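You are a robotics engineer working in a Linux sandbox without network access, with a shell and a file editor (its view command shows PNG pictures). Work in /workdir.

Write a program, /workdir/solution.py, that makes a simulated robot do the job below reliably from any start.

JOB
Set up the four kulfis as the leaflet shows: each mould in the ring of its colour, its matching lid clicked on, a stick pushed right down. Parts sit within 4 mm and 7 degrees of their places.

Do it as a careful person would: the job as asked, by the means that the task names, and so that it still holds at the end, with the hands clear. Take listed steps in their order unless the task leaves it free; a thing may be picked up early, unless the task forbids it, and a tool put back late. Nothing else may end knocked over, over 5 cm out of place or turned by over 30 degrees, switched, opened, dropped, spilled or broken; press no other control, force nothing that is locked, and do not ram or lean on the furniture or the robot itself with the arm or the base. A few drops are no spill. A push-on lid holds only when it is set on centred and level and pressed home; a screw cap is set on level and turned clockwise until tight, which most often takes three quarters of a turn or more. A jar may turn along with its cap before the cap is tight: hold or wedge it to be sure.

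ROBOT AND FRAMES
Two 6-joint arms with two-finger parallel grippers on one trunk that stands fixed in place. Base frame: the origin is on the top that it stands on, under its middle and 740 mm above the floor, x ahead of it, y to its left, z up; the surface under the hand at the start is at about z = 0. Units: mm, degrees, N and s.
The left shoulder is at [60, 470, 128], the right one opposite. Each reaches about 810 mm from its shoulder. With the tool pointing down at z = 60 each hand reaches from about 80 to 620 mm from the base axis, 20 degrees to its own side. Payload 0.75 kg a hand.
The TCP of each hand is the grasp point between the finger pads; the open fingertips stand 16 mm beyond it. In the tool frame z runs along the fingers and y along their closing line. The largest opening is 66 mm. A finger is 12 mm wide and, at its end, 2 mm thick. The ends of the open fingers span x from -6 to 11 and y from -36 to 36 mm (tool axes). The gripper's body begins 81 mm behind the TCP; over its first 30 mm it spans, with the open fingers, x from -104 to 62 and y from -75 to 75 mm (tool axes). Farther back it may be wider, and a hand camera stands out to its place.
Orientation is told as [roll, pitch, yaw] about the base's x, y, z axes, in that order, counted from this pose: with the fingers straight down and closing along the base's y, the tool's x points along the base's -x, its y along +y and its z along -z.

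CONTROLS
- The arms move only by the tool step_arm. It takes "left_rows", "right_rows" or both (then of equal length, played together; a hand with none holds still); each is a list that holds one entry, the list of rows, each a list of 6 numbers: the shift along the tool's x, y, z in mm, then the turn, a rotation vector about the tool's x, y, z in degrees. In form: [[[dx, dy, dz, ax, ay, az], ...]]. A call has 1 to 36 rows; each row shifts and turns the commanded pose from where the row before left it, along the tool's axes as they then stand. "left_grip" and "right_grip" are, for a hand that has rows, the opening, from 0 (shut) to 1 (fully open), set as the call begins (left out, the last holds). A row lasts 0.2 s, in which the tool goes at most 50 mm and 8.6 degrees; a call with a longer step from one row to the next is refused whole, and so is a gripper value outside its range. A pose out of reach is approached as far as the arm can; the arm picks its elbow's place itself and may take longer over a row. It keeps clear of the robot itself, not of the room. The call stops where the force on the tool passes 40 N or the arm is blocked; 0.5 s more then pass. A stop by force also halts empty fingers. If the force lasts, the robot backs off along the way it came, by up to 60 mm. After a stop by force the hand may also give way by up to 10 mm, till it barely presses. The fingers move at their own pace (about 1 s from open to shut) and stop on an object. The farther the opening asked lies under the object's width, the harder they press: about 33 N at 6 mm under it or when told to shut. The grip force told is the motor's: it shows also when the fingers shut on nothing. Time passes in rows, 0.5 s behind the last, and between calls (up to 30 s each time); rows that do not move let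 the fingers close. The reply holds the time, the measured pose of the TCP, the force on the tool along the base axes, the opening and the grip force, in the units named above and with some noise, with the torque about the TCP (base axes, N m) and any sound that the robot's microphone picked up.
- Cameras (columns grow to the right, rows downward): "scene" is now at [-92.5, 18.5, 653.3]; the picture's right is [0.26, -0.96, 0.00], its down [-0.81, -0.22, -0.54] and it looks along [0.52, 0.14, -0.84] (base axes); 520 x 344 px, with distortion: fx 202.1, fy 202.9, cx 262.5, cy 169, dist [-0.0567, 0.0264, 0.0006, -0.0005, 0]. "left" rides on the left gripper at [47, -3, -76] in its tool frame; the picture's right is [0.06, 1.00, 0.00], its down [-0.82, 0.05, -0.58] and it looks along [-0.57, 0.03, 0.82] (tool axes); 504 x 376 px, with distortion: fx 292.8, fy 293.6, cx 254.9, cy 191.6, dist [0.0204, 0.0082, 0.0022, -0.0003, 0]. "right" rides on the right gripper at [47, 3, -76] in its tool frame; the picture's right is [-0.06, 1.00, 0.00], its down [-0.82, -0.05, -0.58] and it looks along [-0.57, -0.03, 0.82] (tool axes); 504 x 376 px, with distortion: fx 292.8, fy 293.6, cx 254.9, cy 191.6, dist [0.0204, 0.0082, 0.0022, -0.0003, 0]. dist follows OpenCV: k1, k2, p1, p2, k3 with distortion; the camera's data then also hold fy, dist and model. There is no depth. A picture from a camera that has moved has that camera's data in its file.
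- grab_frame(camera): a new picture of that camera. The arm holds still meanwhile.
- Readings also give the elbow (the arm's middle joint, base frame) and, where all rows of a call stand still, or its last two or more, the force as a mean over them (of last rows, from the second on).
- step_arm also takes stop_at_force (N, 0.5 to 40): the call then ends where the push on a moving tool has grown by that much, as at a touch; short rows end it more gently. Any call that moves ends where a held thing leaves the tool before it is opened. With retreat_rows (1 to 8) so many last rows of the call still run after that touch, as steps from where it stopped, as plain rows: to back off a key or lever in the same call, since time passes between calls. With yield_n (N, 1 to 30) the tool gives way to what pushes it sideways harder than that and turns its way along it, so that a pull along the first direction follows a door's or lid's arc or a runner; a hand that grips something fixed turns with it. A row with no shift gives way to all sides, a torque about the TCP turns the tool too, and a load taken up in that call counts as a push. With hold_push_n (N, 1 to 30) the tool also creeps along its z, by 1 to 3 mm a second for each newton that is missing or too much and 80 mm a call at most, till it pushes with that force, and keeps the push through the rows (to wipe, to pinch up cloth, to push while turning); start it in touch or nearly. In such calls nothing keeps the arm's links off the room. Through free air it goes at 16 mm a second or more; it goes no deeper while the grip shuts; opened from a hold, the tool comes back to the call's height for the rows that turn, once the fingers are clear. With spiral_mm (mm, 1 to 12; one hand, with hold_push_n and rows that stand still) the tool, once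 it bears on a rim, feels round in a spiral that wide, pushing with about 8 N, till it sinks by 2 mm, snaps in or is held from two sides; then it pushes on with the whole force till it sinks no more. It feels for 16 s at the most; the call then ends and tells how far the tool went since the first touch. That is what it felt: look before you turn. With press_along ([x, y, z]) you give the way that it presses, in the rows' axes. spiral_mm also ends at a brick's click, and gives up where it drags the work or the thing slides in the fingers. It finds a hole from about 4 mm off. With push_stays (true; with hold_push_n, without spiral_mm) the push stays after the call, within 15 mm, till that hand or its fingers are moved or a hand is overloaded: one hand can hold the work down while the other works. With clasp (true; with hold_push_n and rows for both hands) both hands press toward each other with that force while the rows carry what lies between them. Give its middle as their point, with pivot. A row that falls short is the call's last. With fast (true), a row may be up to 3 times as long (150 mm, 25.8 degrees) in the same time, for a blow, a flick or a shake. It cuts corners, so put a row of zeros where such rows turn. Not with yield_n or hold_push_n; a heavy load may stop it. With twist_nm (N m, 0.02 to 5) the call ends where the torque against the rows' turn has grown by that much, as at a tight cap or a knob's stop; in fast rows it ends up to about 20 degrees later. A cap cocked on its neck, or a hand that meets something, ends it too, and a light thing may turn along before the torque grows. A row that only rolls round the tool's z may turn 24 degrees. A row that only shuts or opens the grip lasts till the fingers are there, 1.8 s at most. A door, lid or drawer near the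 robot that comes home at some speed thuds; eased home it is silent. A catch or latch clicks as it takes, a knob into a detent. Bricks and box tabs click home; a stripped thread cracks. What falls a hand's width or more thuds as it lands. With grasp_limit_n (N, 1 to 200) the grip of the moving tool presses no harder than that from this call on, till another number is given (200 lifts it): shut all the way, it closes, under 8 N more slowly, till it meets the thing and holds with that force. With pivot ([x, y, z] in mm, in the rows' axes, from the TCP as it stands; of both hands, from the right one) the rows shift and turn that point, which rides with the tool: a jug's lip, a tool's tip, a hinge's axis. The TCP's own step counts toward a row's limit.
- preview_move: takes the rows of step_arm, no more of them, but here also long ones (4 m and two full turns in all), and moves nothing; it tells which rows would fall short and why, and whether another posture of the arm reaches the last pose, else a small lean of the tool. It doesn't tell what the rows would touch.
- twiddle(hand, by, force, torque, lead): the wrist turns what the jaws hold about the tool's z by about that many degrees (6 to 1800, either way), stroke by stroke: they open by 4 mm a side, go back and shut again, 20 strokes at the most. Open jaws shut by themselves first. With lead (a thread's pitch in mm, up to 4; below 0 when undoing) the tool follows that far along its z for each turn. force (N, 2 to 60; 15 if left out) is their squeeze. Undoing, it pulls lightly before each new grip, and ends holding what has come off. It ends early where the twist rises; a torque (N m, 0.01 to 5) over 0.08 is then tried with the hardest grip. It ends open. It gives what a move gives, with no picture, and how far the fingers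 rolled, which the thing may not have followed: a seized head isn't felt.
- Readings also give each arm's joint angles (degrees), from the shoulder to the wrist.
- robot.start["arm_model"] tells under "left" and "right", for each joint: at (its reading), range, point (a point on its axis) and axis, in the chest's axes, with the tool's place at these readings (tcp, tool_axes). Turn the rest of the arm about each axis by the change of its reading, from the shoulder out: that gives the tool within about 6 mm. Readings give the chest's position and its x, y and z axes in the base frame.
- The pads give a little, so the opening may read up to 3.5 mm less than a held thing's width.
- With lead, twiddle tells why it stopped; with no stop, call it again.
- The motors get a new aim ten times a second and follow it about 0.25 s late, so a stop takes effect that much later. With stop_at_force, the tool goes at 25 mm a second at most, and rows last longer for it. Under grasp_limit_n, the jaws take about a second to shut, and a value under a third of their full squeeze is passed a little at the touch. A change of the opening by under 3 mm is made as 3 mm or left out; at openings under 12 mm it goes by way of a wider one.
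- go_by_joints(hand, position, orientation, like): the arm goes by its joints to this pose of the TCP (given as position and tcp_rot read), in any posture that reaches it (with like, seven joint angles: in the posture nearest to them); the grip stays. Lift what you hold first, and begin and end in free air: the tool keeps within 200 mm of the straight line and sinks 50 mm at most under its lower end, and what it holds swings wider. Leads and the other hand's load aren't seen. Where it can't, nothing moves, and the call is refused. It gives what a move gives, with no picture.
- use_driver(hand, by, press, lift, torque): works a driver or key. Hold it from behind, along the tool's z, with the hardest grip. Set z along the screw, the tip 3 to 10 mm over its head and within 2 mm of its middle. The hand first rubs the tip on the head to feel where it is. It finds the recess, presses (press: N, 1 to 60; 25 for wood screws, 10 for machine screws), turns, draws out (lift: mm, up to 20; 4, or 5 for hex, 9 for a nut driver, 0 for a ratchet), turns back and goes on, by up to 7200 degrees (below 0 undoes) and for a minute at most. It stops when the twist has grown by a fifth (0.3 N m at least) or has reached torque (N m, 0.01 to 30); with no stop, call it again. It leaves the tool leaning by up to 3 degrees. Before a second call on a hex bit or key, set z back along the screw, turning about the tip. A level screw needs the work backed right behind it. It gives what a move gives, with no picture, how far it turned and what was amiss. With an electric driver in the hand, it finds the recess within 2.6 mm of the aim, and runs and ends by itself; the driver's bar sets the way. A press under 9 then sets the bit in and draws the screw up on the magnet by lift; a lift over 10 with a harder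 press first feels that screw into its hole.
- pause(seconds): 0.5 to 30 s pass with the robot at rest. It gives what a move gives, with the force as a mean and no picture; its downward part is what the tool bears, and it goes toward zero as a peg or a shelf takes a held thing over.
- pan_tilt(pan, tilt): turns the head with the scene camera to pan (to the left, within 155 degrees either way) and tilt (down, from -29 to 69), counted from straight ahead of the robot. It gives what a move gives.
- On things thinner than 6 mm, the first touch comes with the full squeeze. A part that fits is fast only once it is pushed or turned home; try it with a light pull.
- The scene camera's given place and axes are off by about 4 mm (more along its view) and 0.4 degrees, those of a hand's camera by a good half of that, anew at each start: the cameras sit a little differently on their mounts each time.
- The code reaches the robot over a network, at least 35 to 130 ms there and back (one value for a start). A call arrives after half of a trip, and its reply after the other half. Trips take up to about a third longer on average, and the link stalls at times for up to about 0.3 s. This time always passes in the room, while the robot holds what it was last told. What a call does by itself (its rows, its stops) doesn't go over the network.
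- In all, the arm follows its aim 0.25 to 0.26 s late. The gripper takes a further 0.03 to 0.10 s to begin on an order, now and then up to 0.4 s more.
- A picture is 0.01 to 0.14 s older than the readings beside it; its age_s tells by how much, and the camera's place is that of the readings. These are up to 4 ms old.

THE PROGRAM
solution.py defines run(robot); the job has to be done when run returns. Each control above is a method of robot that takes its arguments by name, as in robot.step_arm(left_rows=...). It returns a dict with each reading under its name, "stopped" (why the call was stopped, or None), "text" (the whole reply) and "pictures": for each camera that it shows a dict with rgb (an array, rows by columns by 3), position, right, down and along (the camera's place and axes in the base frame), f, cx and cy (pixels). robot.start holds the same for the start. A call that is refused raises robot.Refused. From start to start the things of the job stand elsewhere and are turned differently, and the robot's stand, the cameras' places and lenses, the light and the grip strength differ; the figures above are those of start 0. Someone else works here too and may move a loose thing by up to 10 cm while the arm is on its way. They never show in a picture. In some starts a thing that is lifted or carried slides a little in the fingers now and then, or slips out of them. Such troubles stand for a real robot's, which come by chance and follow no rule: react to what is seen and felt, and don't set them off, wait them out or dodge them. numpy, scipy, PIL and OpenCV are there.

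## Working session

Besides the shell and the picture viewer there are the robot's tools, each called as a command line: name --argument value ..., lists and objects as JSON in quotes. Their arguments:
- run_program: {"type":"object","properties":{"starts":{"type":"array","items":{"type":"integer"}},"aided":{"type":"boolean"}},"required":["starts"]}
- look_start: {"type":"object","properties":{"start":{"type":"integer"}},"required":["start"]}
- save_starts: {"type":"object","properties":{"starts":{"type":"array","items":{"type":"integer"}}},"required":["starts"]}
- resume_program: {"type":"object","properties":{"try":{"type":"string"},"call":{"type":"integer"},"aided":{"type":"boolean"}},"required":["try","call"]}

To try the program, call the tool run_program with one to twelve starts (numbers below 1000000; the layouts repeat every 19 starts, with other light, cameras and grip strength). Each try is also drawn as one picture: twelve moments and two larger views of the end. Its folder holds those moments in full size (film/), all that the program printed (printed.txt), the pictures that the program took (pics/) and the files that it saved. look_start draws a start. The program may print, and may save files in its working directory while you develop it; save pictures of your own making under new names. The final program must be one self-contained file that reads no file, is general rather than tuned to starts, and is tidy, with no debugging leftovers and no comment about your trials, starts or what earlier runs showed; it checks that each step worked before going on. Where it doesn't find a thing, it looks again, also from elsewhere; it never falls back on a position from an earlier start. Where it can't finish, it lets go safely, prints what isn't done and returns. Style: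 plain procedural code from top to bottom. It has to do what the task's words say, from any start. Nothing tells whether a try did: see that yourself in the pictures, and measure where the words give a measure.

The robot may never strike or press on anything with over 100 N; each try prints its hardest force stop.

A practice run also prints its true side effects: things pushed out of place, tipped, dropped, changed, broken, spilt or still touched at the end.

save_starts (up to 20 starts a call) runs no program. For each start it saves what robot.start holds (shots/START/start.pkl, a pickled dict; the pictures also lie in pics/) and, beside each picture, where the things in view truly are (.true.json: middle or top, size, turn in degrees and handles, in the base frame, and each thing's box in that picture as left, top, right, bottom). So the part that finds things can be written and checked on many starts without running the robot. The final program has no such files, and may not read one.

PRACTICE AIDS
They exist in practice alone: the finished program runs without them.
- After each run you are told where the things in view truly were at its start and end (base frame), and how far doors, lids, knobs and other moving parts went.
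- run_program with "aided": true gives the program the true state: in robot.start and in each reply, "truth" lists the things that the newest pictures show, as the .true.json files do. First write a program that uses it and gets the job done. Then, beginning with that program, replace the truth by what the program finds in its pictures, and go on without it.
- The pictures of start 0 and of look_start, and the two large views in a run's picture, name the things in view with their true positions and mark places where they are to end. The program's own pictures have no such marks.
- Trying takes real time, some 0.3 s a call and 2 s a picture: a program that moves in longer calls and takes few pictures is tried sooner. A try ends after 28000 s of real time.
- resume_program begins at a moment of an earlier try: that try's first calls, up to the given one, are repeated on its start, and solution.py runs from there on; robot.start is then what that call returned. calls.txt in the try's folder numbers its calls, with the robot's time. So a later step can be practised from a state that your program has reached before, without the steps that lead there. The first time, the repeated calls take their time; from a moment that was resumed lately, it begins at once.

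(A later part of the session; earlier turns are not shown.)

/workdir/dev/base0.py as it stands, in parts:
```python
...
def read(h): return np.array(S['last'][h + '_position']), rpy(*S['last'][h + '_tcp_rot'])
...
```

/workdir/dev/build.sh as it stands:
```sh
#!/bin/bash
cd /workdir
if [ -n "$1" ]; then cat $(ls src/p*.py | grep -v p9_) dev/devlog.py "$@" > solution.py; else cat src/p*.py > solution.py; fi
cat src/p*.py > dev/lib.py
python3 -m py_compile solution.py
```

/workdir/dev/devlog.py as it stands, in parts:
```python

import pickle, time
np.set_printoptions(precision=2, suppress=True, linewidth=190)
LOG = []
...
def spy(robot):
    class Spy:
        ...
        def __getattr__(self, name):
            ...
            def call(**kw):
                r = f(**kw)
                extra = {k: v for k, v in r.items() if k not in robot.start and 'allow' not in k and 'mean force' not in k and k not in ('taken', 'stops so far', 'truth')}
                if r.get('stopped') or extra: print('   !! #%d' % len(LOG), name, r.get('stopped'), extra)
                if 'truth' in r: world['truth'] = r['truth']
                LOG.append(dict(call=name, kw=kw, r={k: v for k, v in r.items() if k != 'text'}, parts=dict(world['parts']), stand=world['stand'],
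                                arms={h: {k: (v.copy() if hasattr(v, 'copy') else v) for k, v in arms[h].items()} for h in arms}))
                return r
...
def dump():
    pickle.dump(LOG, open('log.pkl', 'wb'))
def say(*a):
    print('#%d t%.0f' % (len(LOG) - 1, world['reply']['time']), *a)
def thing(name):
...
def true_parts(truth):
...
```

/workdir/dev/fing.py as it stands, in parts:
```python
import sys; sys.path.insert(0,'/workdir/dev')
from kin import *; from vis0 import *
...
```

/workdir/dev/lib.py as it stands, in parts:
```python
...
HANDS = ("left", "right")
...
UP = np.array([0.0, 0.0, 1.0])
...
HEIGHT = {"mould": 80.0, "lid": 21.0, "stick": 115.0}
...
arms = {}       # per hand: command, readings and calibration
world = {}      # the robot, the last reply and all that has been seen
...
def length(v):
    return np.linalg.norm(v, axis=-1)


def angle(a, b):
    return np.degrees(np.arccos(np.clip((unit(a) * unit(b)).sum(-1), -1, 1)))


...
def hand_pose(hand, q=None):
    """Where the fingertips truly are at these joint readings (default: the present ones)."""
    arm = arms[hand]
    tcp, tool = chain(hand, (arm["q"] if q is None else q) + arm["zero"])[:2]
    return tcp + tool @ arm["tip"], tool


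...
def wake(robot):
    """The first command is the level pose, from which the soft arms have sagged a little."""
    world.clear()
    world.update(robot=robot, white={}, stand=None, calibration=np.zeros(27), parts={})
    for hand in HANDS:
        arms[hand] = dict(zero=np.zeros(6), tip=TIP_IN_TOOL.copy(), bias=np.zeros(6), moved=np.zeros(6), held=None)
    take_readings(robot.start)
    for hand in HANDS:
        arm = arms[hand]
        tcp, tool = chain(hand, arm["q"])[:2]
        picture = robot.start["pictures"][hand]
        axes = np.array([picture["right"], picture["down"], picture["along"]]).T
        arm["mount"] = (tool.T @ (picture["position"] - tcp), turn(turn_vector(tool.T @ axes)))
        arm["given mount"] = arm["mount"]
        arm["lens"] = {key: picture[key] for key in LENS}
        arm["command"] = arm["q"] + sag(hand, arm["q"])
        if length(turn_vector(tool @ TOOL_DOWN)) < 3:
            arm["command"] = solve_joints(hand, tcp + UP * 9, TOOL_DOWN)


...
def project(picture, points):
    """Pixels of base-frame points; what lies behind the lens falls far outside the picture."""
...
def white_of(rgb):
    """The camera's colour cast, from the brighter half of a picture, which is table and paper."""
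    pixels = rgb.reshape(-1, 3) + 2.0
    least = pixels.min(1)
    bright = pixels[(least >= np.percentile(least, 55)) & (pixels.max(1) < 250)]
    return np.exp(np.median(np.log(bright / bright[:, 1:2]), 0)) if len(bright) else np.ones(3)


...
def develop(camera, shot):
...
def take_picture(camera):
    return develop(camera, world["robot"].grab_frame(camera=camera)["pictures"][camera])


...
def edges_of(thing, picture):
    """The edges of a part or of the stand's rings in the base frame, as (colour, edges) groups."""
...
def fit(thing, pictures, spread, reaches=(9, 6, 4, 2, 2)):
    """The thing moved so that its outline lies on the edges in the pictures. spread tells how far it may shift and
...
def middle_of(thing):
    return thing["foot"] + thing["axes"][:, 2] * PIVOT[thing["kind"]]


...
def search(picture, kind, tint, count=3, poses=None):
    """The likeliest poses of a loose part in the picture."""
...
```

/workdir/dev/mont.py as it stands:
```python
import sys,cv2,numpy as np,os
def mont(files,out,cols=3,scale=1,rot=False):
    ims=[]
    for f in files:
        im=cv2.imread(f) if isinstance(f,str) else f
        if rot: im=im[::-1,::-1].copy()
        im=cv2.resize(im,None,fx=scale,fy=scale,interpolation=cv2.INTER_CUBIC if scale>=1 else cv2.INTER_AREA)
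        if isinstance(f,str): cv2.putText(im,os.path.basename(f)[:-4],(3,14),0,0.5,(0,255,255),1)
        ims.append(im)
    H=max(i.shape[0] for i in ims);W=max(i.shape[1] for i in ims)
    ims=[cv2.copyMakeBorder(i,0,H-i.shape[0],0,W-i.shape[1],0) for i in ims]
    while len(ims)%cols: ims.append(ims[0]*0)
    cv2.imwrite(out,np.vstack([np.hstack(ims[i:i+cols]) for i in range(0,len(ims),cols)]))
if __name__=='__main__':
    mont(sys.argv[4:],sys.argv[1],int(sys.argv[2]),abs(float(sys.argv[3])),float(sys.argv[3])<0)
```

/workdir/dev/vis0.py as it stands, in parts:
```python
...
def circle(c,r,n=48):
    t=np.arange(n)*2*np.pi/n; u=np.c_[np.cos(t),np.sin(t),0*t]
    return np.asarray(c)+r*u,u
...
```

run_program --starts '[0,8,16,6]' --aided true

```text
start 0: the program crashed; ended at 180 s after 106 calls; force stops 0; side effects: none; picture: runs/008_start0/film.png
truly, at the start (base frame, mm): kulfi stand middle [381.0, 124.0, 25.0], turned 45.0 degrees; mango mould middle [264.0, 530.0, 19.0], turned 51.0 degrees; bamboo stick middle [490.0, -95.0, 67.0], turned -90.0 degrees; pistachio mould middle [362.0, 429.0, 49.0], turned 84.0 degrees; bamboo stick middle [490.0, -135.0, 67.0], turned -90.0 degrees; rose mould middle [261.0, 285.0, 19.0], turned -51.0 degrees; bamboo stick middle [490.0, -175.0, 67.0], turned -90.0 degrees; chocolate mould middle [449.0, 475.0, 49.0], turned 39.0 degrees; bamboo stick middle [490.0, -215.0, 67.0], turned -90.0 degrees; yellow mould lid middle [291.0, -261.0, 16.0], turned 31.0 degrees; green mould lid middle [447.0, -90.0, 20.0], turned -2.0 degrees; pink mould lid middle [330.0, -72.0, 20.0], turned 69.0 degrees; brown mould lid middle [431.0, -193.0, 20.0], turned 161.0 degrees; stick board middle [395.0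, -155.0, 17.0], turned -90.0 degrees; mould board middle [391.0, 406.0, 5.0], turned -91.0 degrees; kulfi leaflet middle [635.0, 186.0, 133.0], turned -91.0 degrees
truly, at the end (base frame, mm): kulfi stand middle [381.0, 124.0, 25.0], turned 45.0 degrees; mango mould middle [264.0, 530.0, 19.0], turned 51.0 degrees; bamboo stick middle [490.0, -95.0, 67.0], turned -90.0 degrees; pistachio mould middle [362.0, 429.0, 49.0], turned 84.0 degrees; bamboo stick middle [490.0, -135.0, 67.0], turned -90.0 degrees; rose mould middle [261.0, 285.0, 19.0], turned -51.0 degrees; bamboo stick middle [490.0, -175.0, 67.0], turned -90.0 degrees; chocolate mould middle [448.0, 390.0, 49.0], turned 32.0 degrees; bamboo stick middle [490.0, -215.0, 67.0], turned -90.0 degrees; yellow mould lid middle [291.0, -261.0, 16.0], turned 31.0 degrees; green mould lid middle [447.0, -90.0, 20.0], turned -2.0 degrees; pink mould lid middle [330.0, -72.0, 20.0], turned 69.0 degrees; brown mould lid middle [431.0, -193.0, 20.0], turned 161.0 degrees; stick board middle [395.0, -155.0, 17.0], turned -90.0 degrees; mould board middle [391.0, 406.0, 5.0], turned -91.0 degrees; blue napkin middle [342.0, 718.0, 25.0], its own corners [[300.0, 726.0, 1.0], [338.0, 828.0, 1.0], [292.0, 737.0, 49.0], [407.0, 594.0, 3.0]], 21% lying open
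True
True
#40 t85 True 65.58830785751343
stand err [-0.62 -2.84] 44.91094414685359 45.0 cost 22.33783741060633
[[-0.54  0.1  -0.    2.32 -0.35  1.43  0.69 -0.53 -1.26  0.06 -0.3  -0.01]
 [-0.41  0.08  0.6  -0.33  1.08 -1.33 -0.36  1.7  -0.59 -0.03  0.02 -0.03]]
[[-0.17 -0.18 -0.89 -1.12 -0.35  0.34]
 [-0.44 -0.45  0.59  0.39  1.13  0.33]
 [ 0.61  0.16 -0.1  -0.61  0.58  0.15]
 [-0.55  0.56  0.02  0.09 -0.34 -0.9 ]
 [ 0.6   1.03 -0.07 -0.17  0.7  -1.11]
 [ 0.26 -0.76 -0.38 -0.2  -0.74 -0.01]
 [-0.6  -0.21 -0.17 -0.43  1.11  0.18]
 [ 0.06 -0.83  0.79  1.05  1.27 -0.22]
 [-0.35  0.22 -0.42  2.72  0.05  0.39]
 [-0.61 -0.07 -0.12  1.56  0.17  0.13]
 [ 0.18  0.19  0.97 -0.26  2.49  0.06]
 [-1.16  0.52  0.48  1.69  1.37 -0.4 ]
 [ 0.38  0.14 -1.12  2.18  0.41  0.06]
 [ 0.24 -0.07 -0.76  3.03  0.42  0.73]]
tip [ 3.87  0.02 15.22] 1.0
tip [ 3.59  0.08 15.9 ] 1.0
#42 t88 ('mould', 'yellow')
#44 t91 ('mould', 'yellow')
#46 t94 ('mould', 'yellow')
#48 t97 ('stick', 0)
#50 t99 ('stick', 0)
#52 t101 ('stick', 0)
#54 t105 ('mould', 'green')
#56 t107 ('mould', 'green')
#58 t109 ('mould', 'green')
#60 t113 ('mould', 'pink')
#62 t116 ('mould', 'pink')
#64 t118 ('mould', 'pink')
#66 t121 ('stick', 2)
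#68 t123 ('stick', 2)
#70 t125 ('stick', 2)
#72 t129 ('mould', 'brown')
#74 t131 ('mould', 'brown')
#76 t133 ('mould', 'brown')
#78 t136 ('lid', 'yellow')
#80 t138 ('lid', 'yellow')
#82 t141 ('lid', 'yellow')
#84 t144 ('lid', 'green')
#86 t146 ('lid', 'green')
#88 t148 ('lid', 'green')
#90 t150 ('lid', 'pink')
#92 t153 ('lid', 'pink')
#94 t156 ('lid', 'pink')
#96 t159 ('lid', 'brown')
#98 t161 ('lid', 'brown')
#100 t163 ('lid', 'brown')
#105 t176 hand
Traceback (most recent call last):
  File "solution.py", line 834, in run
    try: main(robot)
         ~~~~^^^^^^^
  File "solution.py", line 859, in main
    travel('right', joints_for('right', tip, R))
    ~~~~~~^^^^^^^^^^^^^^^^^^^^^^^^^^^^^^^^^^^^^^
  File "solution.py", line 688, in travel
    legs = [np.linspace(a, b, int(np.abs(b - a).max() / 2) + 2) for a, b in zip([start, *over], [*over, goal])]
                              ~~~^^^^^^^^^^^^^^^^^^^^^^^^^
ValueError: cannot convert float NaN to integer

start 8: the program crashed; ended at 186 s after 106 calls; force stops 0; side effects: none; picture: runs/008_start8/film.png
truly, at the start (base frame, mm): kulfi stand middle [354.0, 173.0, 25.0], turned -60.0 degrees; mango mould middle [316.0, 537.0, 49.0], turned 48.0 degrees; bamboo stick middle [440.0, -45.0, 67.0], turned -90.0 degrees; pistachio mould middle [462.0, 343.0, 19.0], turned 179.0 degrees; bamboo stick middle [440.0, -85.0, 67.0], turned -90.0 degrees; rose mould middle [341.0, 400.0, 49.0], turned 35.0 degrees; bamboo stick middle [440.0, -125.0, 67.0], turned -90.0 degrees; chocolate mould middle [411.0, 480.0, 49.0], turned -120.0 degrees; bamboo stick middle [440.0, -165.0, 67.0], turned -90.0 degrees; yellow mould lid middle [243.0, -202.0, 17.0], turned -57.0 degrees; green mould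 lid middle [354.0, -58.0, 20.0], turned -90.0 degrees; pink mould lid middle [274.0, -53.0, 20.0], turned -5.0 degrees; brown mould lid middle [380.0, -206.0, 18.0], turned -147.0 degrees; stick board middle [345.0, -105.0, 17.0], turned -90.0 degrees; kulfi leaflet middle [582.0, 151.0, 133.0], turned -89.0 degrees; mould board middle [344.0, 465.0, 5.0], turned -83.0 degrees
truly, at the end (base frame, mm): kulfi stand middle [354.0, 173.0, 25.0], turned -60.0 degrees; mango mould middle [316.0, 537.0, 49.0], turned 48.0 degrees; bamboo stick middle [440.0, -45.0, 67.0], turned -90.0 degrees; pistachio mould middle [462.0, 343.0, 19.0], turned 179.0 degrees; bamboo stick middle [440.0, -85.0, 67.0], turned -90.0 degrees; rose mould middle [341.0, 400.0, 49.0], turned 35.0 degrees; bamboo stick middle [440.0, -125.0, 67.0], turned -90.0 degrees; chocolate mould middle [411.0, 480.0, 49.0], turned -120.0 degrees; bamboo stick middle [440.0, -165.0, 67.0], turned -90.0 degrees; yellow mould lid middle [243.0, -202.0, 17.0], turned -57.0 degrees; green mould lid middle [354.0, -58.0, 20.0], turned -90.0 degrees; pink mould lid middle [274.0, -53.0, 20.0], turned -5.0 degrees; brown mould lid middle [380.0, -206.0, 18.0], turned -147.0 degrees; stick board middle [345.0, -105.0, 17.0], turned -90.0 degrees; mould board middle [344.0, 465.0, 5.0], turned -83.0 degrees; kulfi leaflet middle [582.0, 151.0, 133.0], turned -89.0 degrees
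True
True
#40 t91 True 69.77392172813416
stand err [-11.54  -0.4 ] -59.73964130324511 -60.0 cost 33.37049828145452
[[ 0.32  0.02 -0.18 -0.66  3.79  1.87 -0.42  0.68  1.48 -0.09 -0.16 -0.02]
 [-0.4  -0.2   0.5   1.33  1.97  1.14  2.03 -1.8  -5.97  0.22 -0.19  0.03]]
[[-0.43 -2.06  1.3  -0.32  0.74  1.4 ]
 [ 0.44 -0.33 -1.67  0.29  0.15  0.37]
 [ 1.14  0.81  0.2   0.75 -3.02 -1.75]
 [-0.94 -0.71  1.87 -0.84  0.16  2.29]
 [-0.29 -0.51  1.33  0.99 -2.22 -0.67]
 [-0.01 -0.2  -0.17  1.45 -2.44 -0.97]
 [ 0.53  1.23  0.11 -0.33  0.02  2.24]
 [ 0.89  0.05  0.52 -0.87 -1.09 -1.34]
 [-0.75  0.75  1.06  0.66 -0.41  0.08]
 [-0.16 -0.32 -0.15 -0.18 -1.01 -0.49]
 [ 0.61 -0.24 -0.57 -0.14 -0.88 -1.59]
 [-0.05 -0.37 -0.86 -0.29 -0.07 -0.45]
 [-0.15  0.76  0.66 -0.97 -0.15  1.4 ]
 [-0.01  0.1  -0.33  1.26 -1.16  0.45]]
tip [ 3.17 -0.11 16.73] 1.0
tip [ 3.92  0.04 14.2 ] 1.0
#42 t94 ('mould', 'yellow')
#44 t96 ('mould', 'yellow')
#46 t98 ('mould', 'yellow')
#48 t101 ('stick', 0)
#50 t103 ('stick', 0)
#52 t105 ('stick', 0)
#54 t109 ('mould', 'green')
#56 t112 ('mould', 'green')
#58 t115 ('mould', 'green')
#60 t119 ('mould', 'pink')
#62 t121 ('mould', 'pink')
#64 t123 ('mould', 'pink')
#66 t125 ('stick', 2)
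#68 t127 ('stick', 2)
#70 t129 ('stick', 2)
#72 t132 ('mould', 'brown')
#74 t134 ('mould', 'brown')
#76 t136 ('mould', 'brown')
#78 t139 ('lid', 'yellow')
#80 t142 ('lid', 'yellow')
#82 t145 ('lid', 'yellow')
#84 t148 ('lid', 'green')
#86 t150 ('lid', 'green')
#88 t153 ('lid', 'green')
#90 t156 ('lid', 'pink')
#92 t158 ('lid', 'pink')
#94 t161 ('lid', 'pink')
#96 t164 ('lid', 'brown')
#98 t166 ('lid', 'brown')
#100 t169 ('lid', 'brown')
#105 t182 hand
Traceback (most recent call last):
  File "solution.py", line 834, in run
    try: main(robot)
         ~~~~^^^^^^^
  File "solution.py", line 859, in main
    travel('right', joints_for('right', tip, R))
    ~~~~~~^^^^^^^^^^^^^^^^^^^^^^^^^^^^^^^^^^^^^^
  File "solution.py", line 688, in travel
    legs = [np.linspace(a, b, int(np.abs(b - a).max() / 2) + 2) for a, b in zip([start, *over], [*over, goal])]
                              ~~~^^^^^^^^^^^^^^^^^^^^^^^^^
ValueError: cannot convert float NaN to integer

start 16: the program crashed; ended at 201 s after 106 calls; force stops 0; side effects: none; picture: runs/008_start16/film.png
truly, at the start (base frame, mm): kulfi stand middle [296.0, 143.0, 25.0], turned 173.0 degrees; mango mould middle [259.0, 439.0, 49.0], turned 161.0 degrees; bamboo stick middle [440.0, -145.0, 67.0], turned -90.0 degrees; pistachio mould middle [427.0, 385.0, 49.0], turned 174.0 degrees; bamboo stick middle [440.0, -185.0, 67.0], turned -90.0 degrees; rose mould middle [331.0, 215.0, 23.0], turned 170.0 degrees; bamboo stick middle [440.0, -225.0, 67.0], turned -90.0 degrees; chocolate mould middle [454.0, 503.0, 20.0], turned 8.0 degrees; bamboo stick middle [440.0, -265.0, 67.0], turned -90.0 degrees; yellow mould lid middle [266.0, -252.0, 20.0], turned -90.0 degrees; green mould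 lid middle [354.0, -158.0, 20.0], turned -90.0 degrees; pink mould lid middle [266.0, -158.0, 20.0], turned -90.0 degrees; brown mould lid middle [347.0, -292.0, 20.0], turned 2.0 degrees; stick board middle [345.0, -205.0, 17.0], turned -90.0 degrees; kulfi leaflet middle [571.0, 135.0, 133.0], turned -91.0 degrees; mould board middle [351.0, 366.0, 5.0], turned -88.0 degrees
truly, at the end (base frame, mm): kulfi stand middle [296.0, 143.0, 25.0], turned 173.0 degrees; mango mould middle [259.0, 439.0, 49.0], turned 161.0 degrees; bamboo stick middle [440.0, -145.0, 67.0], turned -90.0 degrees; pistachio mould middle [352.0, 378.0, 49.0], turned 174.0 degrees; bamboo stick middle [440.0, -185.0, 67.0], turned -90.0 degrees; rose mould middle [331.0, 215.0, 23.0], turned 170.0 degrees; bamboo stick middle [440.0, -225.0, 67.0], turned -90.0 degrees; chocolate mould middle [454.0, 503.0, 20.0], turned 8.0 degrees; bamboo stick middle [440.0, -265.0, 67.0], turned -90.0 degrees; yellow mould lid middle [266.0, -252.0, 20.0], turned -90.0 degrees; green mould lid middle [354.0, -158.0, 20.0], turned -90.0 degrees; pink mould lid middle [266.0, -158.0, 20.0], turned -90.0 degrees; brown mould lid middle [347.0, -292.0, 20.0], turned 2.0 degrees; stick board middle [345.0, -205.0, 17.0], turned -90.0 degrees; mould board middle [351.0, 366.0, 5.0], turned -88.0 degrees; blue napkin middle [291.0, 668.0, 25.0], its own corners [[250.0, 676.0, 1.0], [288.0, 778.0, 1.0], [242.0, 687.0, 49.0], [357.0, 544.0, 3.0]], 21% lying open
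True
True
#40 t97 True 74.0121431350708
stand err [ 2.63 -0.36] 173.0705775566799 173.0 cost 29.301252236698762
[[ 0.09  0.33 -0.62 -0.19 -0.02 -1.56  1.18  1.74  1.    0.1  -0.1  -0.  ]
 [-0.97  0.19  0.19  1.92  0.09 -0.94 -0.3  -0.65  2.73 -0.15 -0.13 -0.  ]]
[[-0.51 -1.19 -0.27 -1.56  0.2   0.79]
 [ 0.35  0.24 -1.35 -1.89  0.82 -0.25]
 [ 0.24  0.26  0.51  0.2   0.17 -0.2 ]
 [-0.89 -0.51  1.18 -0.73  0.6  -0.98]
 [-0.27  0.43 -0.72 -0.77  0.56 -0.07]
 [-0.62  0.54  0.91  0.19  1.16 -0.07]
 [ 0.44 -0.62  0.5  -1.83  0.11  0.2 ]
 [-0.03 -0.03  0.51  1.55  0.82 -0.23]
 [-0.14 -0.51 -2.32  1.8  -0.38  0.09]
 [-0.12  0.21  0.08  1.45  0.92  0.94]
 [-0.21 -0.12 -0.08  1.21  1.84 -0.24]
 [ 0.53  2.17  0.22  1.32  3.54  0.37]
 [-0.71 -0.41 -1.73  1.68 -0.03 -1.3 ]
 [ 0.48 -0.53  0.39  0.07  1.98  1.35]]
tip [ 3.76 -0.16 16.85] 1.0
tip [ 3.5  -0.01 15.93] 1.0
#42 t100 ('mould', 'yellow')
#44 t103 ('mould', 'yellow')
#46 t106 ('mould', 'yellow')
#48 t109 ('stick', 0)
#50 t111 ('stick', 0)
#52 t113 ('stick', 0)
#54 t118 ('mould', 'green')
#56 t120 ('mould', 'green')
#58 t123 ('mould', 'green')
#60 t126 ('mould', 'pink')
#62 t128 ('mould', 'pink')
#64 t131 ('mould', 'pink')
#66 t133 ('stick', 2)
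#68 t136 ('stick', 2)
#70 t138 ('stick', 2)
#72 t141 ('mould', 'brown')
#74 t144 ('mould', 'brown')
#76 t148 ('mould', 'brown')
#78 t151 ('lid', 'yellow')
#80 t154 ('lid', 'yellow')
#82 t156 ('lid', 'yellow')
#84 t161 ('lid', 'green')
#86 t164 ('lid', 'green')
#88 t166 ('lid', 'green')
#90 t168 ('lid', 'pink')
#92 t171 ('lid', 'pink')
#94 t173 ('lid', 'pink')
#96 t177 ('lid', 'brown')
#98 t180 ('lid', 'brown')
#100 t183 ('lid', 'brown')
#105 t198 hand
Traceback (most recent call last):
  File "solution.py", line 834, in run
    try: main(robot)
         ~~~~^^^^^^^
  File "solution.py", line 859, in main
    travel('right', joints_for('right', tip, R))
    ~~~~~~^^^^^^^^^^^^^^^^^^^^^^^^^^^^^^^^^^^^^^
  File "solution.py", line 688, in travel
    legs = [np.linspace(a, b, int(np.abs(b - a).max() / 2) + 2) for a, b in zip([start, *over], [*over, goal])]
                              ~~~^^^^^^^^^^^^^^^^^^^^^^^^^
ValueError: cannot convert float NaN to integer

start 6: the program crashed; ended at 186 s after 107 calls; force stops 0; side effects: none; picture: runs/008_start6/film.png
truly, at the start (base frame, mm): kulfi stand middle [363.0, -14.0, 25.0], turned 115.0 degrees; mango mould middle [343.0, 360.0, 49.0], turned -89.0 degrees; bamboo stick middle [490.0, -245.0, 67.0], turned -90.0 degrees; pistachio mould middle [425.0, 219.0, 49.0], turned -80.0 degrees; bamboo stick middle [490.0, -285.0, 67.0], turned -90.0 degrees; rose mould middle [330.0, 195.0, 49.0], turned -116.0 degrees; bamboo stick middle [490.0, -325.0, 67.0], turned -90.0 degrees; chocolate mould middle [453.0, 358.0, 49.0], turned 110.0 degrees; bamboo stick middle [490.0, -365.0, 67.0], turned -90.0 degrees; yellow mould lid middle [322.0, -410.0, 17.0], turned -16.0 degrees; green mould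 lid middle [414.0, -242.0, 20.0], turned -77.0 degrees; pink mould lid middle [316.0, -258.0, 20.0], turned -90.0 degrees; brown mould lid middle [438.0, -384.0, 20.0], turned 1.0 degrees; stick board middle [395.0, -305.0, 17.0], turned -90.0 degrees; kulfi leaflet middle [633.0, 25.0, 133.0], turned -92.0 degrees; mould board middle [397.0, 271.0, 5.0], turned -94.0 degrees
truly, at the end (base frame, mm): kulfi stand middle [363.0, -14.0, 25.0], turned 115.0 degrees; mango mould middle [343.0, 360.0, 49.0], turned -89.0 degrees; bamboo stick middle [490.0, -245.0, 67.0], turned -90.0 degrees; pistachio mould middle [425.0, 219.0, 49.0], turned -80.0 degrees; bamboo stick middle [490.0, -285.0, 67.0], turned -90.0 degrees; rose mould middle [330.0, 195.0, 49.0], turned -116.0 degrees; bamboo stick middle [490.0, -325.0, 67.0], turned -90.0 degrees; chocolate mould middle [453.0, 358.0, 49.0], turned 110.0 degrees; bamboo stick middle [490.0, -365.0, 67.0], turned -90.0 degrees; yellow mould lid middle [304.0, -458.0, 11.0], turned -26.0 degrees; green mould lid middle [414.0, -242.0, 20.0], turned -77.0 degrees; pink mould lid middle [316.0, -258.0, 20.0], turned -90.0 degrees; brown mould lid middle [438.0, -384.0, 20.0], turned 1.0 degrees; blue napkin middle [341.0, 568.0, 25.0], its own corners [[300.0, 576.0, 1.0], [338.0, 678.0, 1.0], [292.0, 587.0, 49.0], [407.0, 444.0, 3.0]], 21% lying open; mould board middle [397.0, 271.0, 5.0], turned -94.0 degrees; kulfi leaflet middle [633.0, 25.0, 133.0], turned -92.0 degrees
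True
True
#41 t93 True 71.18456482887268
stand err [0.63 3.65] 116.0280228502369 115.0 cost 25.289984145160993
[[-1.76 -0.32  0.44  2.44  1.92 -0.73 -0.87 -0.39  0.18  0.19 -0.    0.01]
 [-0.3  -0.09  0.27  2.31 -1.76  0.54 -0.11  2.61 -2.59  0.15  0.02 -0.02]]
[[ 0.12  0.02 -0.16  0.41 -0.29  0.23]
 [ 0.56 -1.09  0.01 -1.54 -0.06  0.51]
 [-0.5  -0.26 -0.09  1.17 -1.02  0.68]
 [-0.64 -0.51 -0.12 -0.11 -0.67 -0.45]
 [-0.08  0.31  1.47  1.37 -0.29  1.78]
 [-1.5   0.68 -1.1   1.01 -0.18 -0.02]
 [ 0.7  -1.15 -0.04 -2.17  0.16  0.32]
 [ 0.17  0.17 -0.35  0.88 -1.75 -0.49]
 [-0.16  1.55  0.74 -0.22  0.79  0.22]
 [ 1.69 -0.26 -0.82 -0.46 -0.45 -1.07]
 [-0.36  0.82  0.61  0.22 -0.93 -0.52]
 [ 1.21 -0.36 -0.18 -0.33  0.35  0.77]
 [-0.64 -0.29 -0.11 -0.72 -2.28 -0.87]
 [ 1.4   0.74 -0.77 -0.66 -0.24 -1.23]]
tip [ 3.8   0.04 15.44] 1.0
tip [ 3.76 -0.06 15.55] 1.0
#43 t96 ('mould', 'yellow')
#45 t98 ('mould', 'yellow')
#47 t100 ('mould', 'yellow')
#49 t103 ('stick', 0)
#51 t105 ('stick', 0)
#53 t107 ('stick', 0)
#55 t110 ('mould', 'green')
#57 t112 ('mould', 'green')
#59 t114 ('mould', 'green')
#61 t118 ('mould', 'pink')
#63 t119 ('mould', 'pink')
#65 t122 ('mould', 'pink')
#67 t124 ('stick', 2)
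#69 t126 ('stick', 2)
#71 t128 ('stick', 2)
#73 t130 ('mould', 'brown')
#75 t132 ('mould', 'brown')
#77 t135 ('mould', 'brown')
#79 t138 ('lid', 'yellow')
#81 t140 ('lid', 'yellow')
#83 t144 ('lid', 'yellow')
#85 t148 ('lid', 'green')
#87 t151 ('lid', 'green')
#89 t154 ('lid', 'green')
#91 t156 ('lid', 'pink')
#93 t159 ('lid', 'pink')
#95 t162 ('lid', 'pink')
#97 t166 ('lid', 'brown')
#99 t168 ('lid', 'brown')
#101 t171 ('lid', 'brown')
#106 t183 hand
Traceback (most recent call last):
  File "solution.py", line 834, in run
    try: main(robot)
         ~~~~^^^^^^^
  File "solution.py", line 859, in main
    travel('right', joints_for('right', tip, R))
    ~~~~~~^^^^^^^^^^^^^^^^^^^^^^^^^^^^^^^^^^^^^^
  File "solution.py", line 688, in travel
    legs = [np.linspace(a, b, int(np.abs(b - a).max() / 2) + 2) for a, b in zip([start, *over], [*over, goal])]
                              ~~~^^^^^^^^^^^^^^^^^^^^^^^^^
ValueError: cannot convert float NaN to integer
```

```bash
cd /workdir && python3 - <<'E'
s=open('dev/devlog.py').read()
s=s.replace("import pickle, time\n","import pickle, time, builtins\nLOGFILE = open('log.txt', 'w') if __name__ != 'lib' else None\ndef note(*a): builtins.print(*a, file=LOGFILE, flush=True)\n")
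s=s.replace("print('   !!","note('   !!").replace("    print('#%d t","    note('#%d t")
open('dev/devlog.py','w').write(s)
s=open('dev/build.sh').read()
s=s.replace("cat src/p*.py > dev/lib.py","cat src/p*.py dev/devlog.py > dev/lib.py")
open('dev/build.sh','w').write(s)
s=open('src/p4_plan.py').read()
s=s.replace('''    arm = arms[hand]
    start, points =''','''    arm = arms[hand]
    if np.isnan(goal).any():
        return False
    start, points =''')
open('src/p4_plan.py','w').write(s)
E
dev/build.sh dev/t_collect.py
cat > dev/off.py <<'E'
import sys; sys.path.insert(0,'/workdir/dev')
from lib import *; import lib
from mont import mont
import glob
class Rb: pass
def load(run):
    L=pickle.load(open(glob.glob(f'/workdir/runs/{run}*/log.pkl')[0] if '/' not in run else run,'rb')); r=Rb(); r.start=L[0]['r']; wake(r); return L
def pic(L,i,cal=None):
    """picture of call i, with the calibration of call cal (default: as it was)"""
    e=L[i]; c=e['kw']['camera']
    for h in HANDS:
        arms[h].update(e['arms'][h])
        if cal is not None: arms[h].update({k:L[cal]['arms'][h][k] for k in ('zero','mount','tip')})
    world['parts']=dict(e['parts']); world['stand']=e['stand']
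    if not world['white'].get(c):
        world['white'][c]=[white_of(x['r']['pictures'][c]['rgb'].astype(np.float32)) for x in L[1:] if x['call']=='grab_frame' and x['kw']['camera']==c][:8]
    p=develop(c,e['r']['pictures'][c]); p['truth']=true_parts(e['r'].get('truth',[])); p['i']=i; return p
def frames(L,cam=None): return [i for i,e in enumerate(L) if e['call']=='grab_frame' and cam in (None,e['kw']['camera'])]
def draw(p,things,scale=2,crop=None,dots=True):
    im=cv2.resize(np.clip((p['rgb']/255)**0.8*255,0,255).astype(np.uint8)[...,::-1],None,fx=scale,fy=scale,interpolation=cv2.INTER_CUBIC)
    for t in things if dots else ():
        for tint,e in edges_of(t,p):
            for u,k in zip(project(p,e[:,:3]),e[:,9]):
                if abs(u).max()<2000: cv2.circle(im,tuple(np.round((u+0.5)*scale-0.5).astype(int)),1 if scale>1.4 else 0,(0,0,255) if k else (255,80,0),-1)
    if crop:
        u=(project(p,things[0]['foot']+things[0]['axes'][:,2]*HEIGHT[things[0]['kind']]/2)*scale).astype(int); h=int(crop*scale)
        u=np.clip(u,0,[im.shape[1],im.shape[0]])
        im=cv2.copyMakeBorder(im,h,h,h,h,0)[u[1]:u[1]+2*h,u[0]:u[0]+2*h]
    im=im[::-1,::-1].copy(); cv2.putText(im,str(p.get('i','')),(3,14),0,0.5,(0,255,255),1); return im
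def tilt(t): return angle(t['axes'][:,2],UP)
E
cat > /tmp/t2.py <<'E'
from off import *
import re
D=[]
for s in (0,8,16,6):
    L=load(f'008_start{s}')
    for m in re.finditer(r"#(\d+) t\d+ (\(.*\))",open(f'/workdir/runs/008_start{s}/printed.txt').read()):
        i=int(m[1]); name=eval(m[2]); p=pic(L,i); kind=name[0]; tint='wood' if kind=='stick' else name[1]
        T=[t for t in p['truth'].values() if t['kind']==kind and t['tint']==tint]
        t0=time.time(); C=search(p,kind,tint); t1=time.time()-t0
        if not C or not T: print(s,i,name,'none'); continue
        f=fit(C[0],[p],[5,5,5,8,8,8]); t=min(T,key=lambda t:length(middle_of(t)-middle_of(f)))
        print(s,i,name,'sc %.2f %.2f'%(C[0]['score'],C[1]['score'] if len(C)>1 else 0),'err',middle_of(f)-middle_of(t),'ang %.1f tilt %.0f sup %.2f n %d'%(angle(f['axes'][:,2],t['axes'][:,2]),tilt(t),f['support'],f['seen']),'%.2f'%t1) if s==0 else 0
        p['tint']={tint:p['tint'][tint]}
        D.append((s,i,name,p,f,t))
pickle.dump(D,open('/tmp/D.pkl','wb'))
mont([draw(p,[f],2,80) for s,i,n,p,f,t in D if s==0],'/workdir/v/a.png',6,1)
E
PYTHONPATH=dev python3 /tmp/t2.py
```

```text
Traceback (most recent call last):
  File "/tmp/t2.py", line 1, in <module>
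    from off import *
  File "/workdir/dev/off.py", line 2, in <module>
    from lib import *; import lib
    ^^^^^^^^^^^^^^^^^
  File "/workdir/dev/lib.py", line 6, in <module>
    import cv2
ModuleNotFoundError: No module named 'cv2'
```

View /workdir/v/a.png

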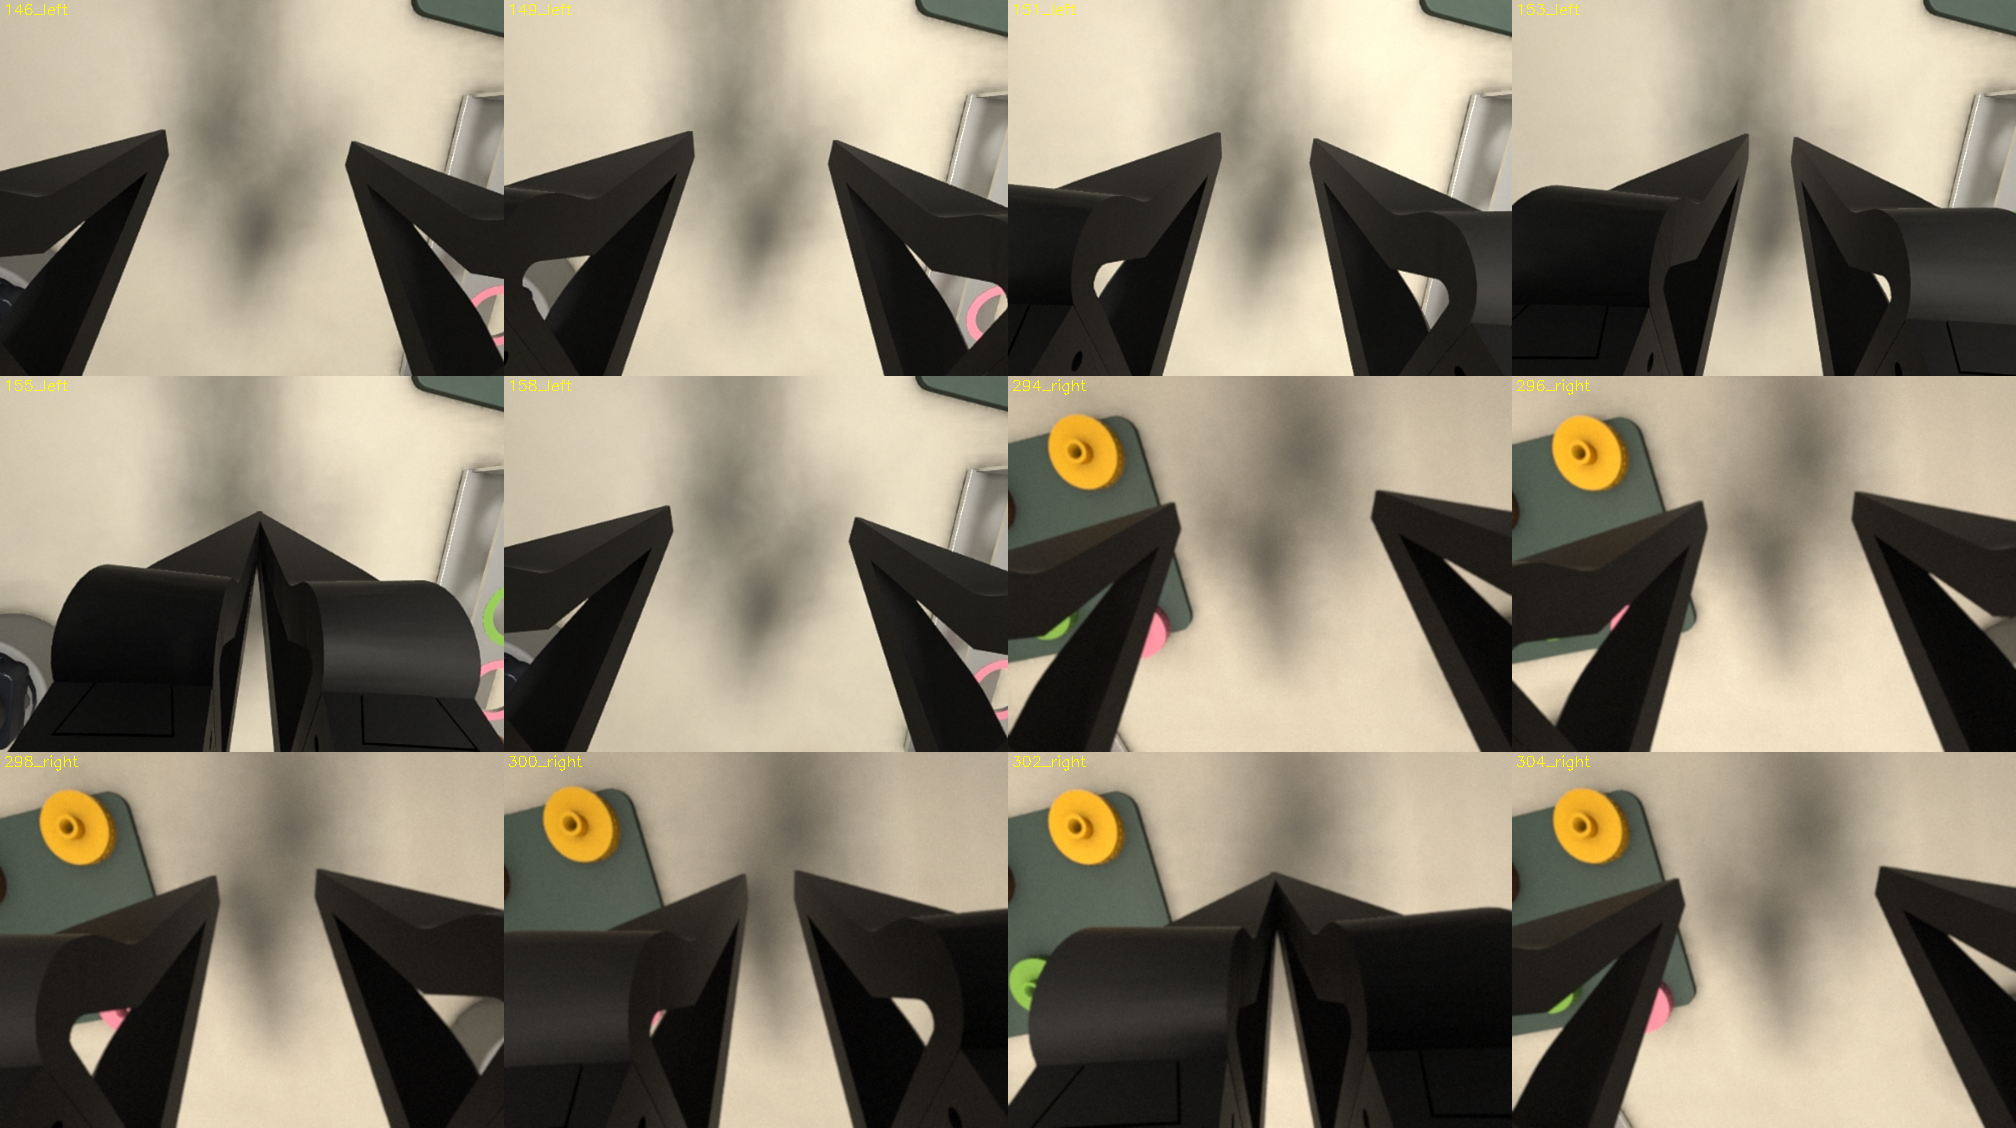

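```bash
cd /workdir && cat > py <<'E'
#!/bin/bash
PYTHONPATH=$PYTHONPATH:/workdir/dev exec python3 "$@"
E
chmod +x py; ./py /tmp/t2.py
```

```text
0 42 ('mould', 'yellow') sc 1.00 0.86 err [-24.35  -1.93   4.75] ang 83.9 tilt 84 sup 0.62 n 152 0.06
0 44 ('mould', 'yellow') sc 1.00 0.67 err [-25.66  -4.43   7.76] ang 83.6 tilt 84 sup 0.53 n 132 0.04
0 46 ('mould', 'yellow') sc 1.00 0.71 err [-23.86  -2.28   2.53] ang 82.1 tilt 84 sup 0.45 n 164 0.05
0 48 ('stick', 0) sc 1.00 1.00 err [  1.51  -2.73 -11.1 ] ang 6.8 tilt 0 sup 0.67 n 111 0.22
0 50 ('stick', 0) sc 1.00 1.00 err [ 1.08 -0.36 -6.44] ang 4.4 tilt 0 sup 0.71 n 109 0.16
0 52 ('stick', 0) sc 1.00 0.99 err [-0.19 -0.94 -8.03] ang 2.0 tilt 0 sup 0.82 n 87 0.22
0 54 ('mould', 'green') sc 0.86 0.74 err [-2.79 -0.08  1.66] ang 3.5 tilt 0 sup 0.70 n 153 0.10
0 56 ('mould', 'green') sc 1.00 0.84 err [ 4.29 -0.8  -5.73] ang 4.0 tilt 0 sup 0.59 n 100 0.08
0 58 ('mould', 'green') sc 0.88 0.80 err [-2.83 -4.7   1.55] ang 3.6 tilt 0 sup 0.73 n 154 0.10
0 60 ('mould', 'pink') sc 1.00 1.00 err [  62.09 -359.49    4.73] ang 136.5 tilt 84 sup 0.40 n 100 0.17
0 62 ('mould', 'pink') sc 1.00 0.78 err [-26.24  -0.01  10.18] ang 84.9 tilt 84 sup 0.57 n 116 0.10
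0 64 ('mould', 'pink') sc 0.97 0.96 err [ 238.48 -150.47  -11.75] ang 141.1 tilt 84 sup 0.73 n 100 0.15
0 66 ('stick', 2) sc 1.00 0.99 err [-2.3  -3.68 -4.72] ang 4.1 tilt 0 sup 0.69 n 110 0.23
0 68 ('stick', 2) sc 0.96 0.90 err [-2.36 -2.27 -2.62] ang 5.1 tilt 0 sup 0.76 n 109 0.19
0 70 ('stick', 2) sc 1.00 0.96 err [  2.12   3.02 -11.44] ang 5.7 tilt 0 sup 0.64 n 111 0.30
0 72 ('mould', 'brown') sc 0.90 0.81 err [-2.18 -2.15  1.65] ang 3.4 tilt 0 sup 0.61 n 152 0.08
0 74 ('mould', 'brown') sc 0.96 0.76 err [ -0.21  -2.02 -10.04] ang 1.0 tilt 0 sup 0.46 n 111 0.06
0 76 ('mould', 'brown') sc 0.91 0.50 err [ 51.12  -8.73 -35.59] ang 89.4 tilt 0 sup 0.20 n 70 0.05
0 78 ('lid', 'yellow') sc 1.00 0.76 err [-3.79 -0.78 -2.89] ang 23.8 tilt 13 sup 0.83 n 122 0.01
0 80 ('lid', 'yellow') sc 1.00 0.00 err [-4.55 -1.29 -1.73] ang 20.6 tilt 13 sup 0.84 n 104 0.01
0 82 ('lid', 'yellow') sc 0.69 0.27 err [-4.77 -0.58 -3.68] ang 24.9 tilt 13 sup 0.80 n 121 0.01
0 84 ('lid', 'green') sc 1.00 0.00 err [-1.87 -2.91 -3.32] ang 0.1 tilt 0 sup 0.76 n 121 0.01
0 86 ('lid', 'green') sc 1.00 0.00 err [-1.97 -3.   -3.89] ang 0.7 tilt 0 sup 0.81 n 119 0.01
0 88 ('lid', 'green') sc 1.00 0.34 err [-2.46 -2.29 -3.76] ang 0.1 tilt 0 sup 0.80 n 122 0.01
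0 90 ('lid', 'pink') sc 1.00 0.51 err [-1.95 -1.11 -2.56] ang 0.3 tilt 0 sup 0.76 n 122 0.01
0 92 ('lid', 'pink') sc 1.00 0.50 err [-2.35 -1.46 -2.48] ang 0.6 tilt 0 sup 0.80 n 111 0.01
0 94 ('lid', 'pink') sc 0.99 0.45 err [-2.46 -0.19 -3.09] ang 0.5 tilt 0 sup 0.82 n 123 0.01
0 96 ('lid', 'brown') sc 1.00 0.62 err [-3.02 -2.81 -3.98] ang 0.2 tilt 0 sup 0.74 n 121 0.01
0 98 ('lid', 'brown') sc 0.75 0.70 err [-3.27 -2.75 -5.15] ang 2.2 tilt 0 sup 0.65 n 111 0.01
0 100 ('lid', 'brown') sc 1.00 0.65 err [-2.85 -1.69 -4.59] ang 0.4 tilt 0 sup 0.81 n 122 0.01
```

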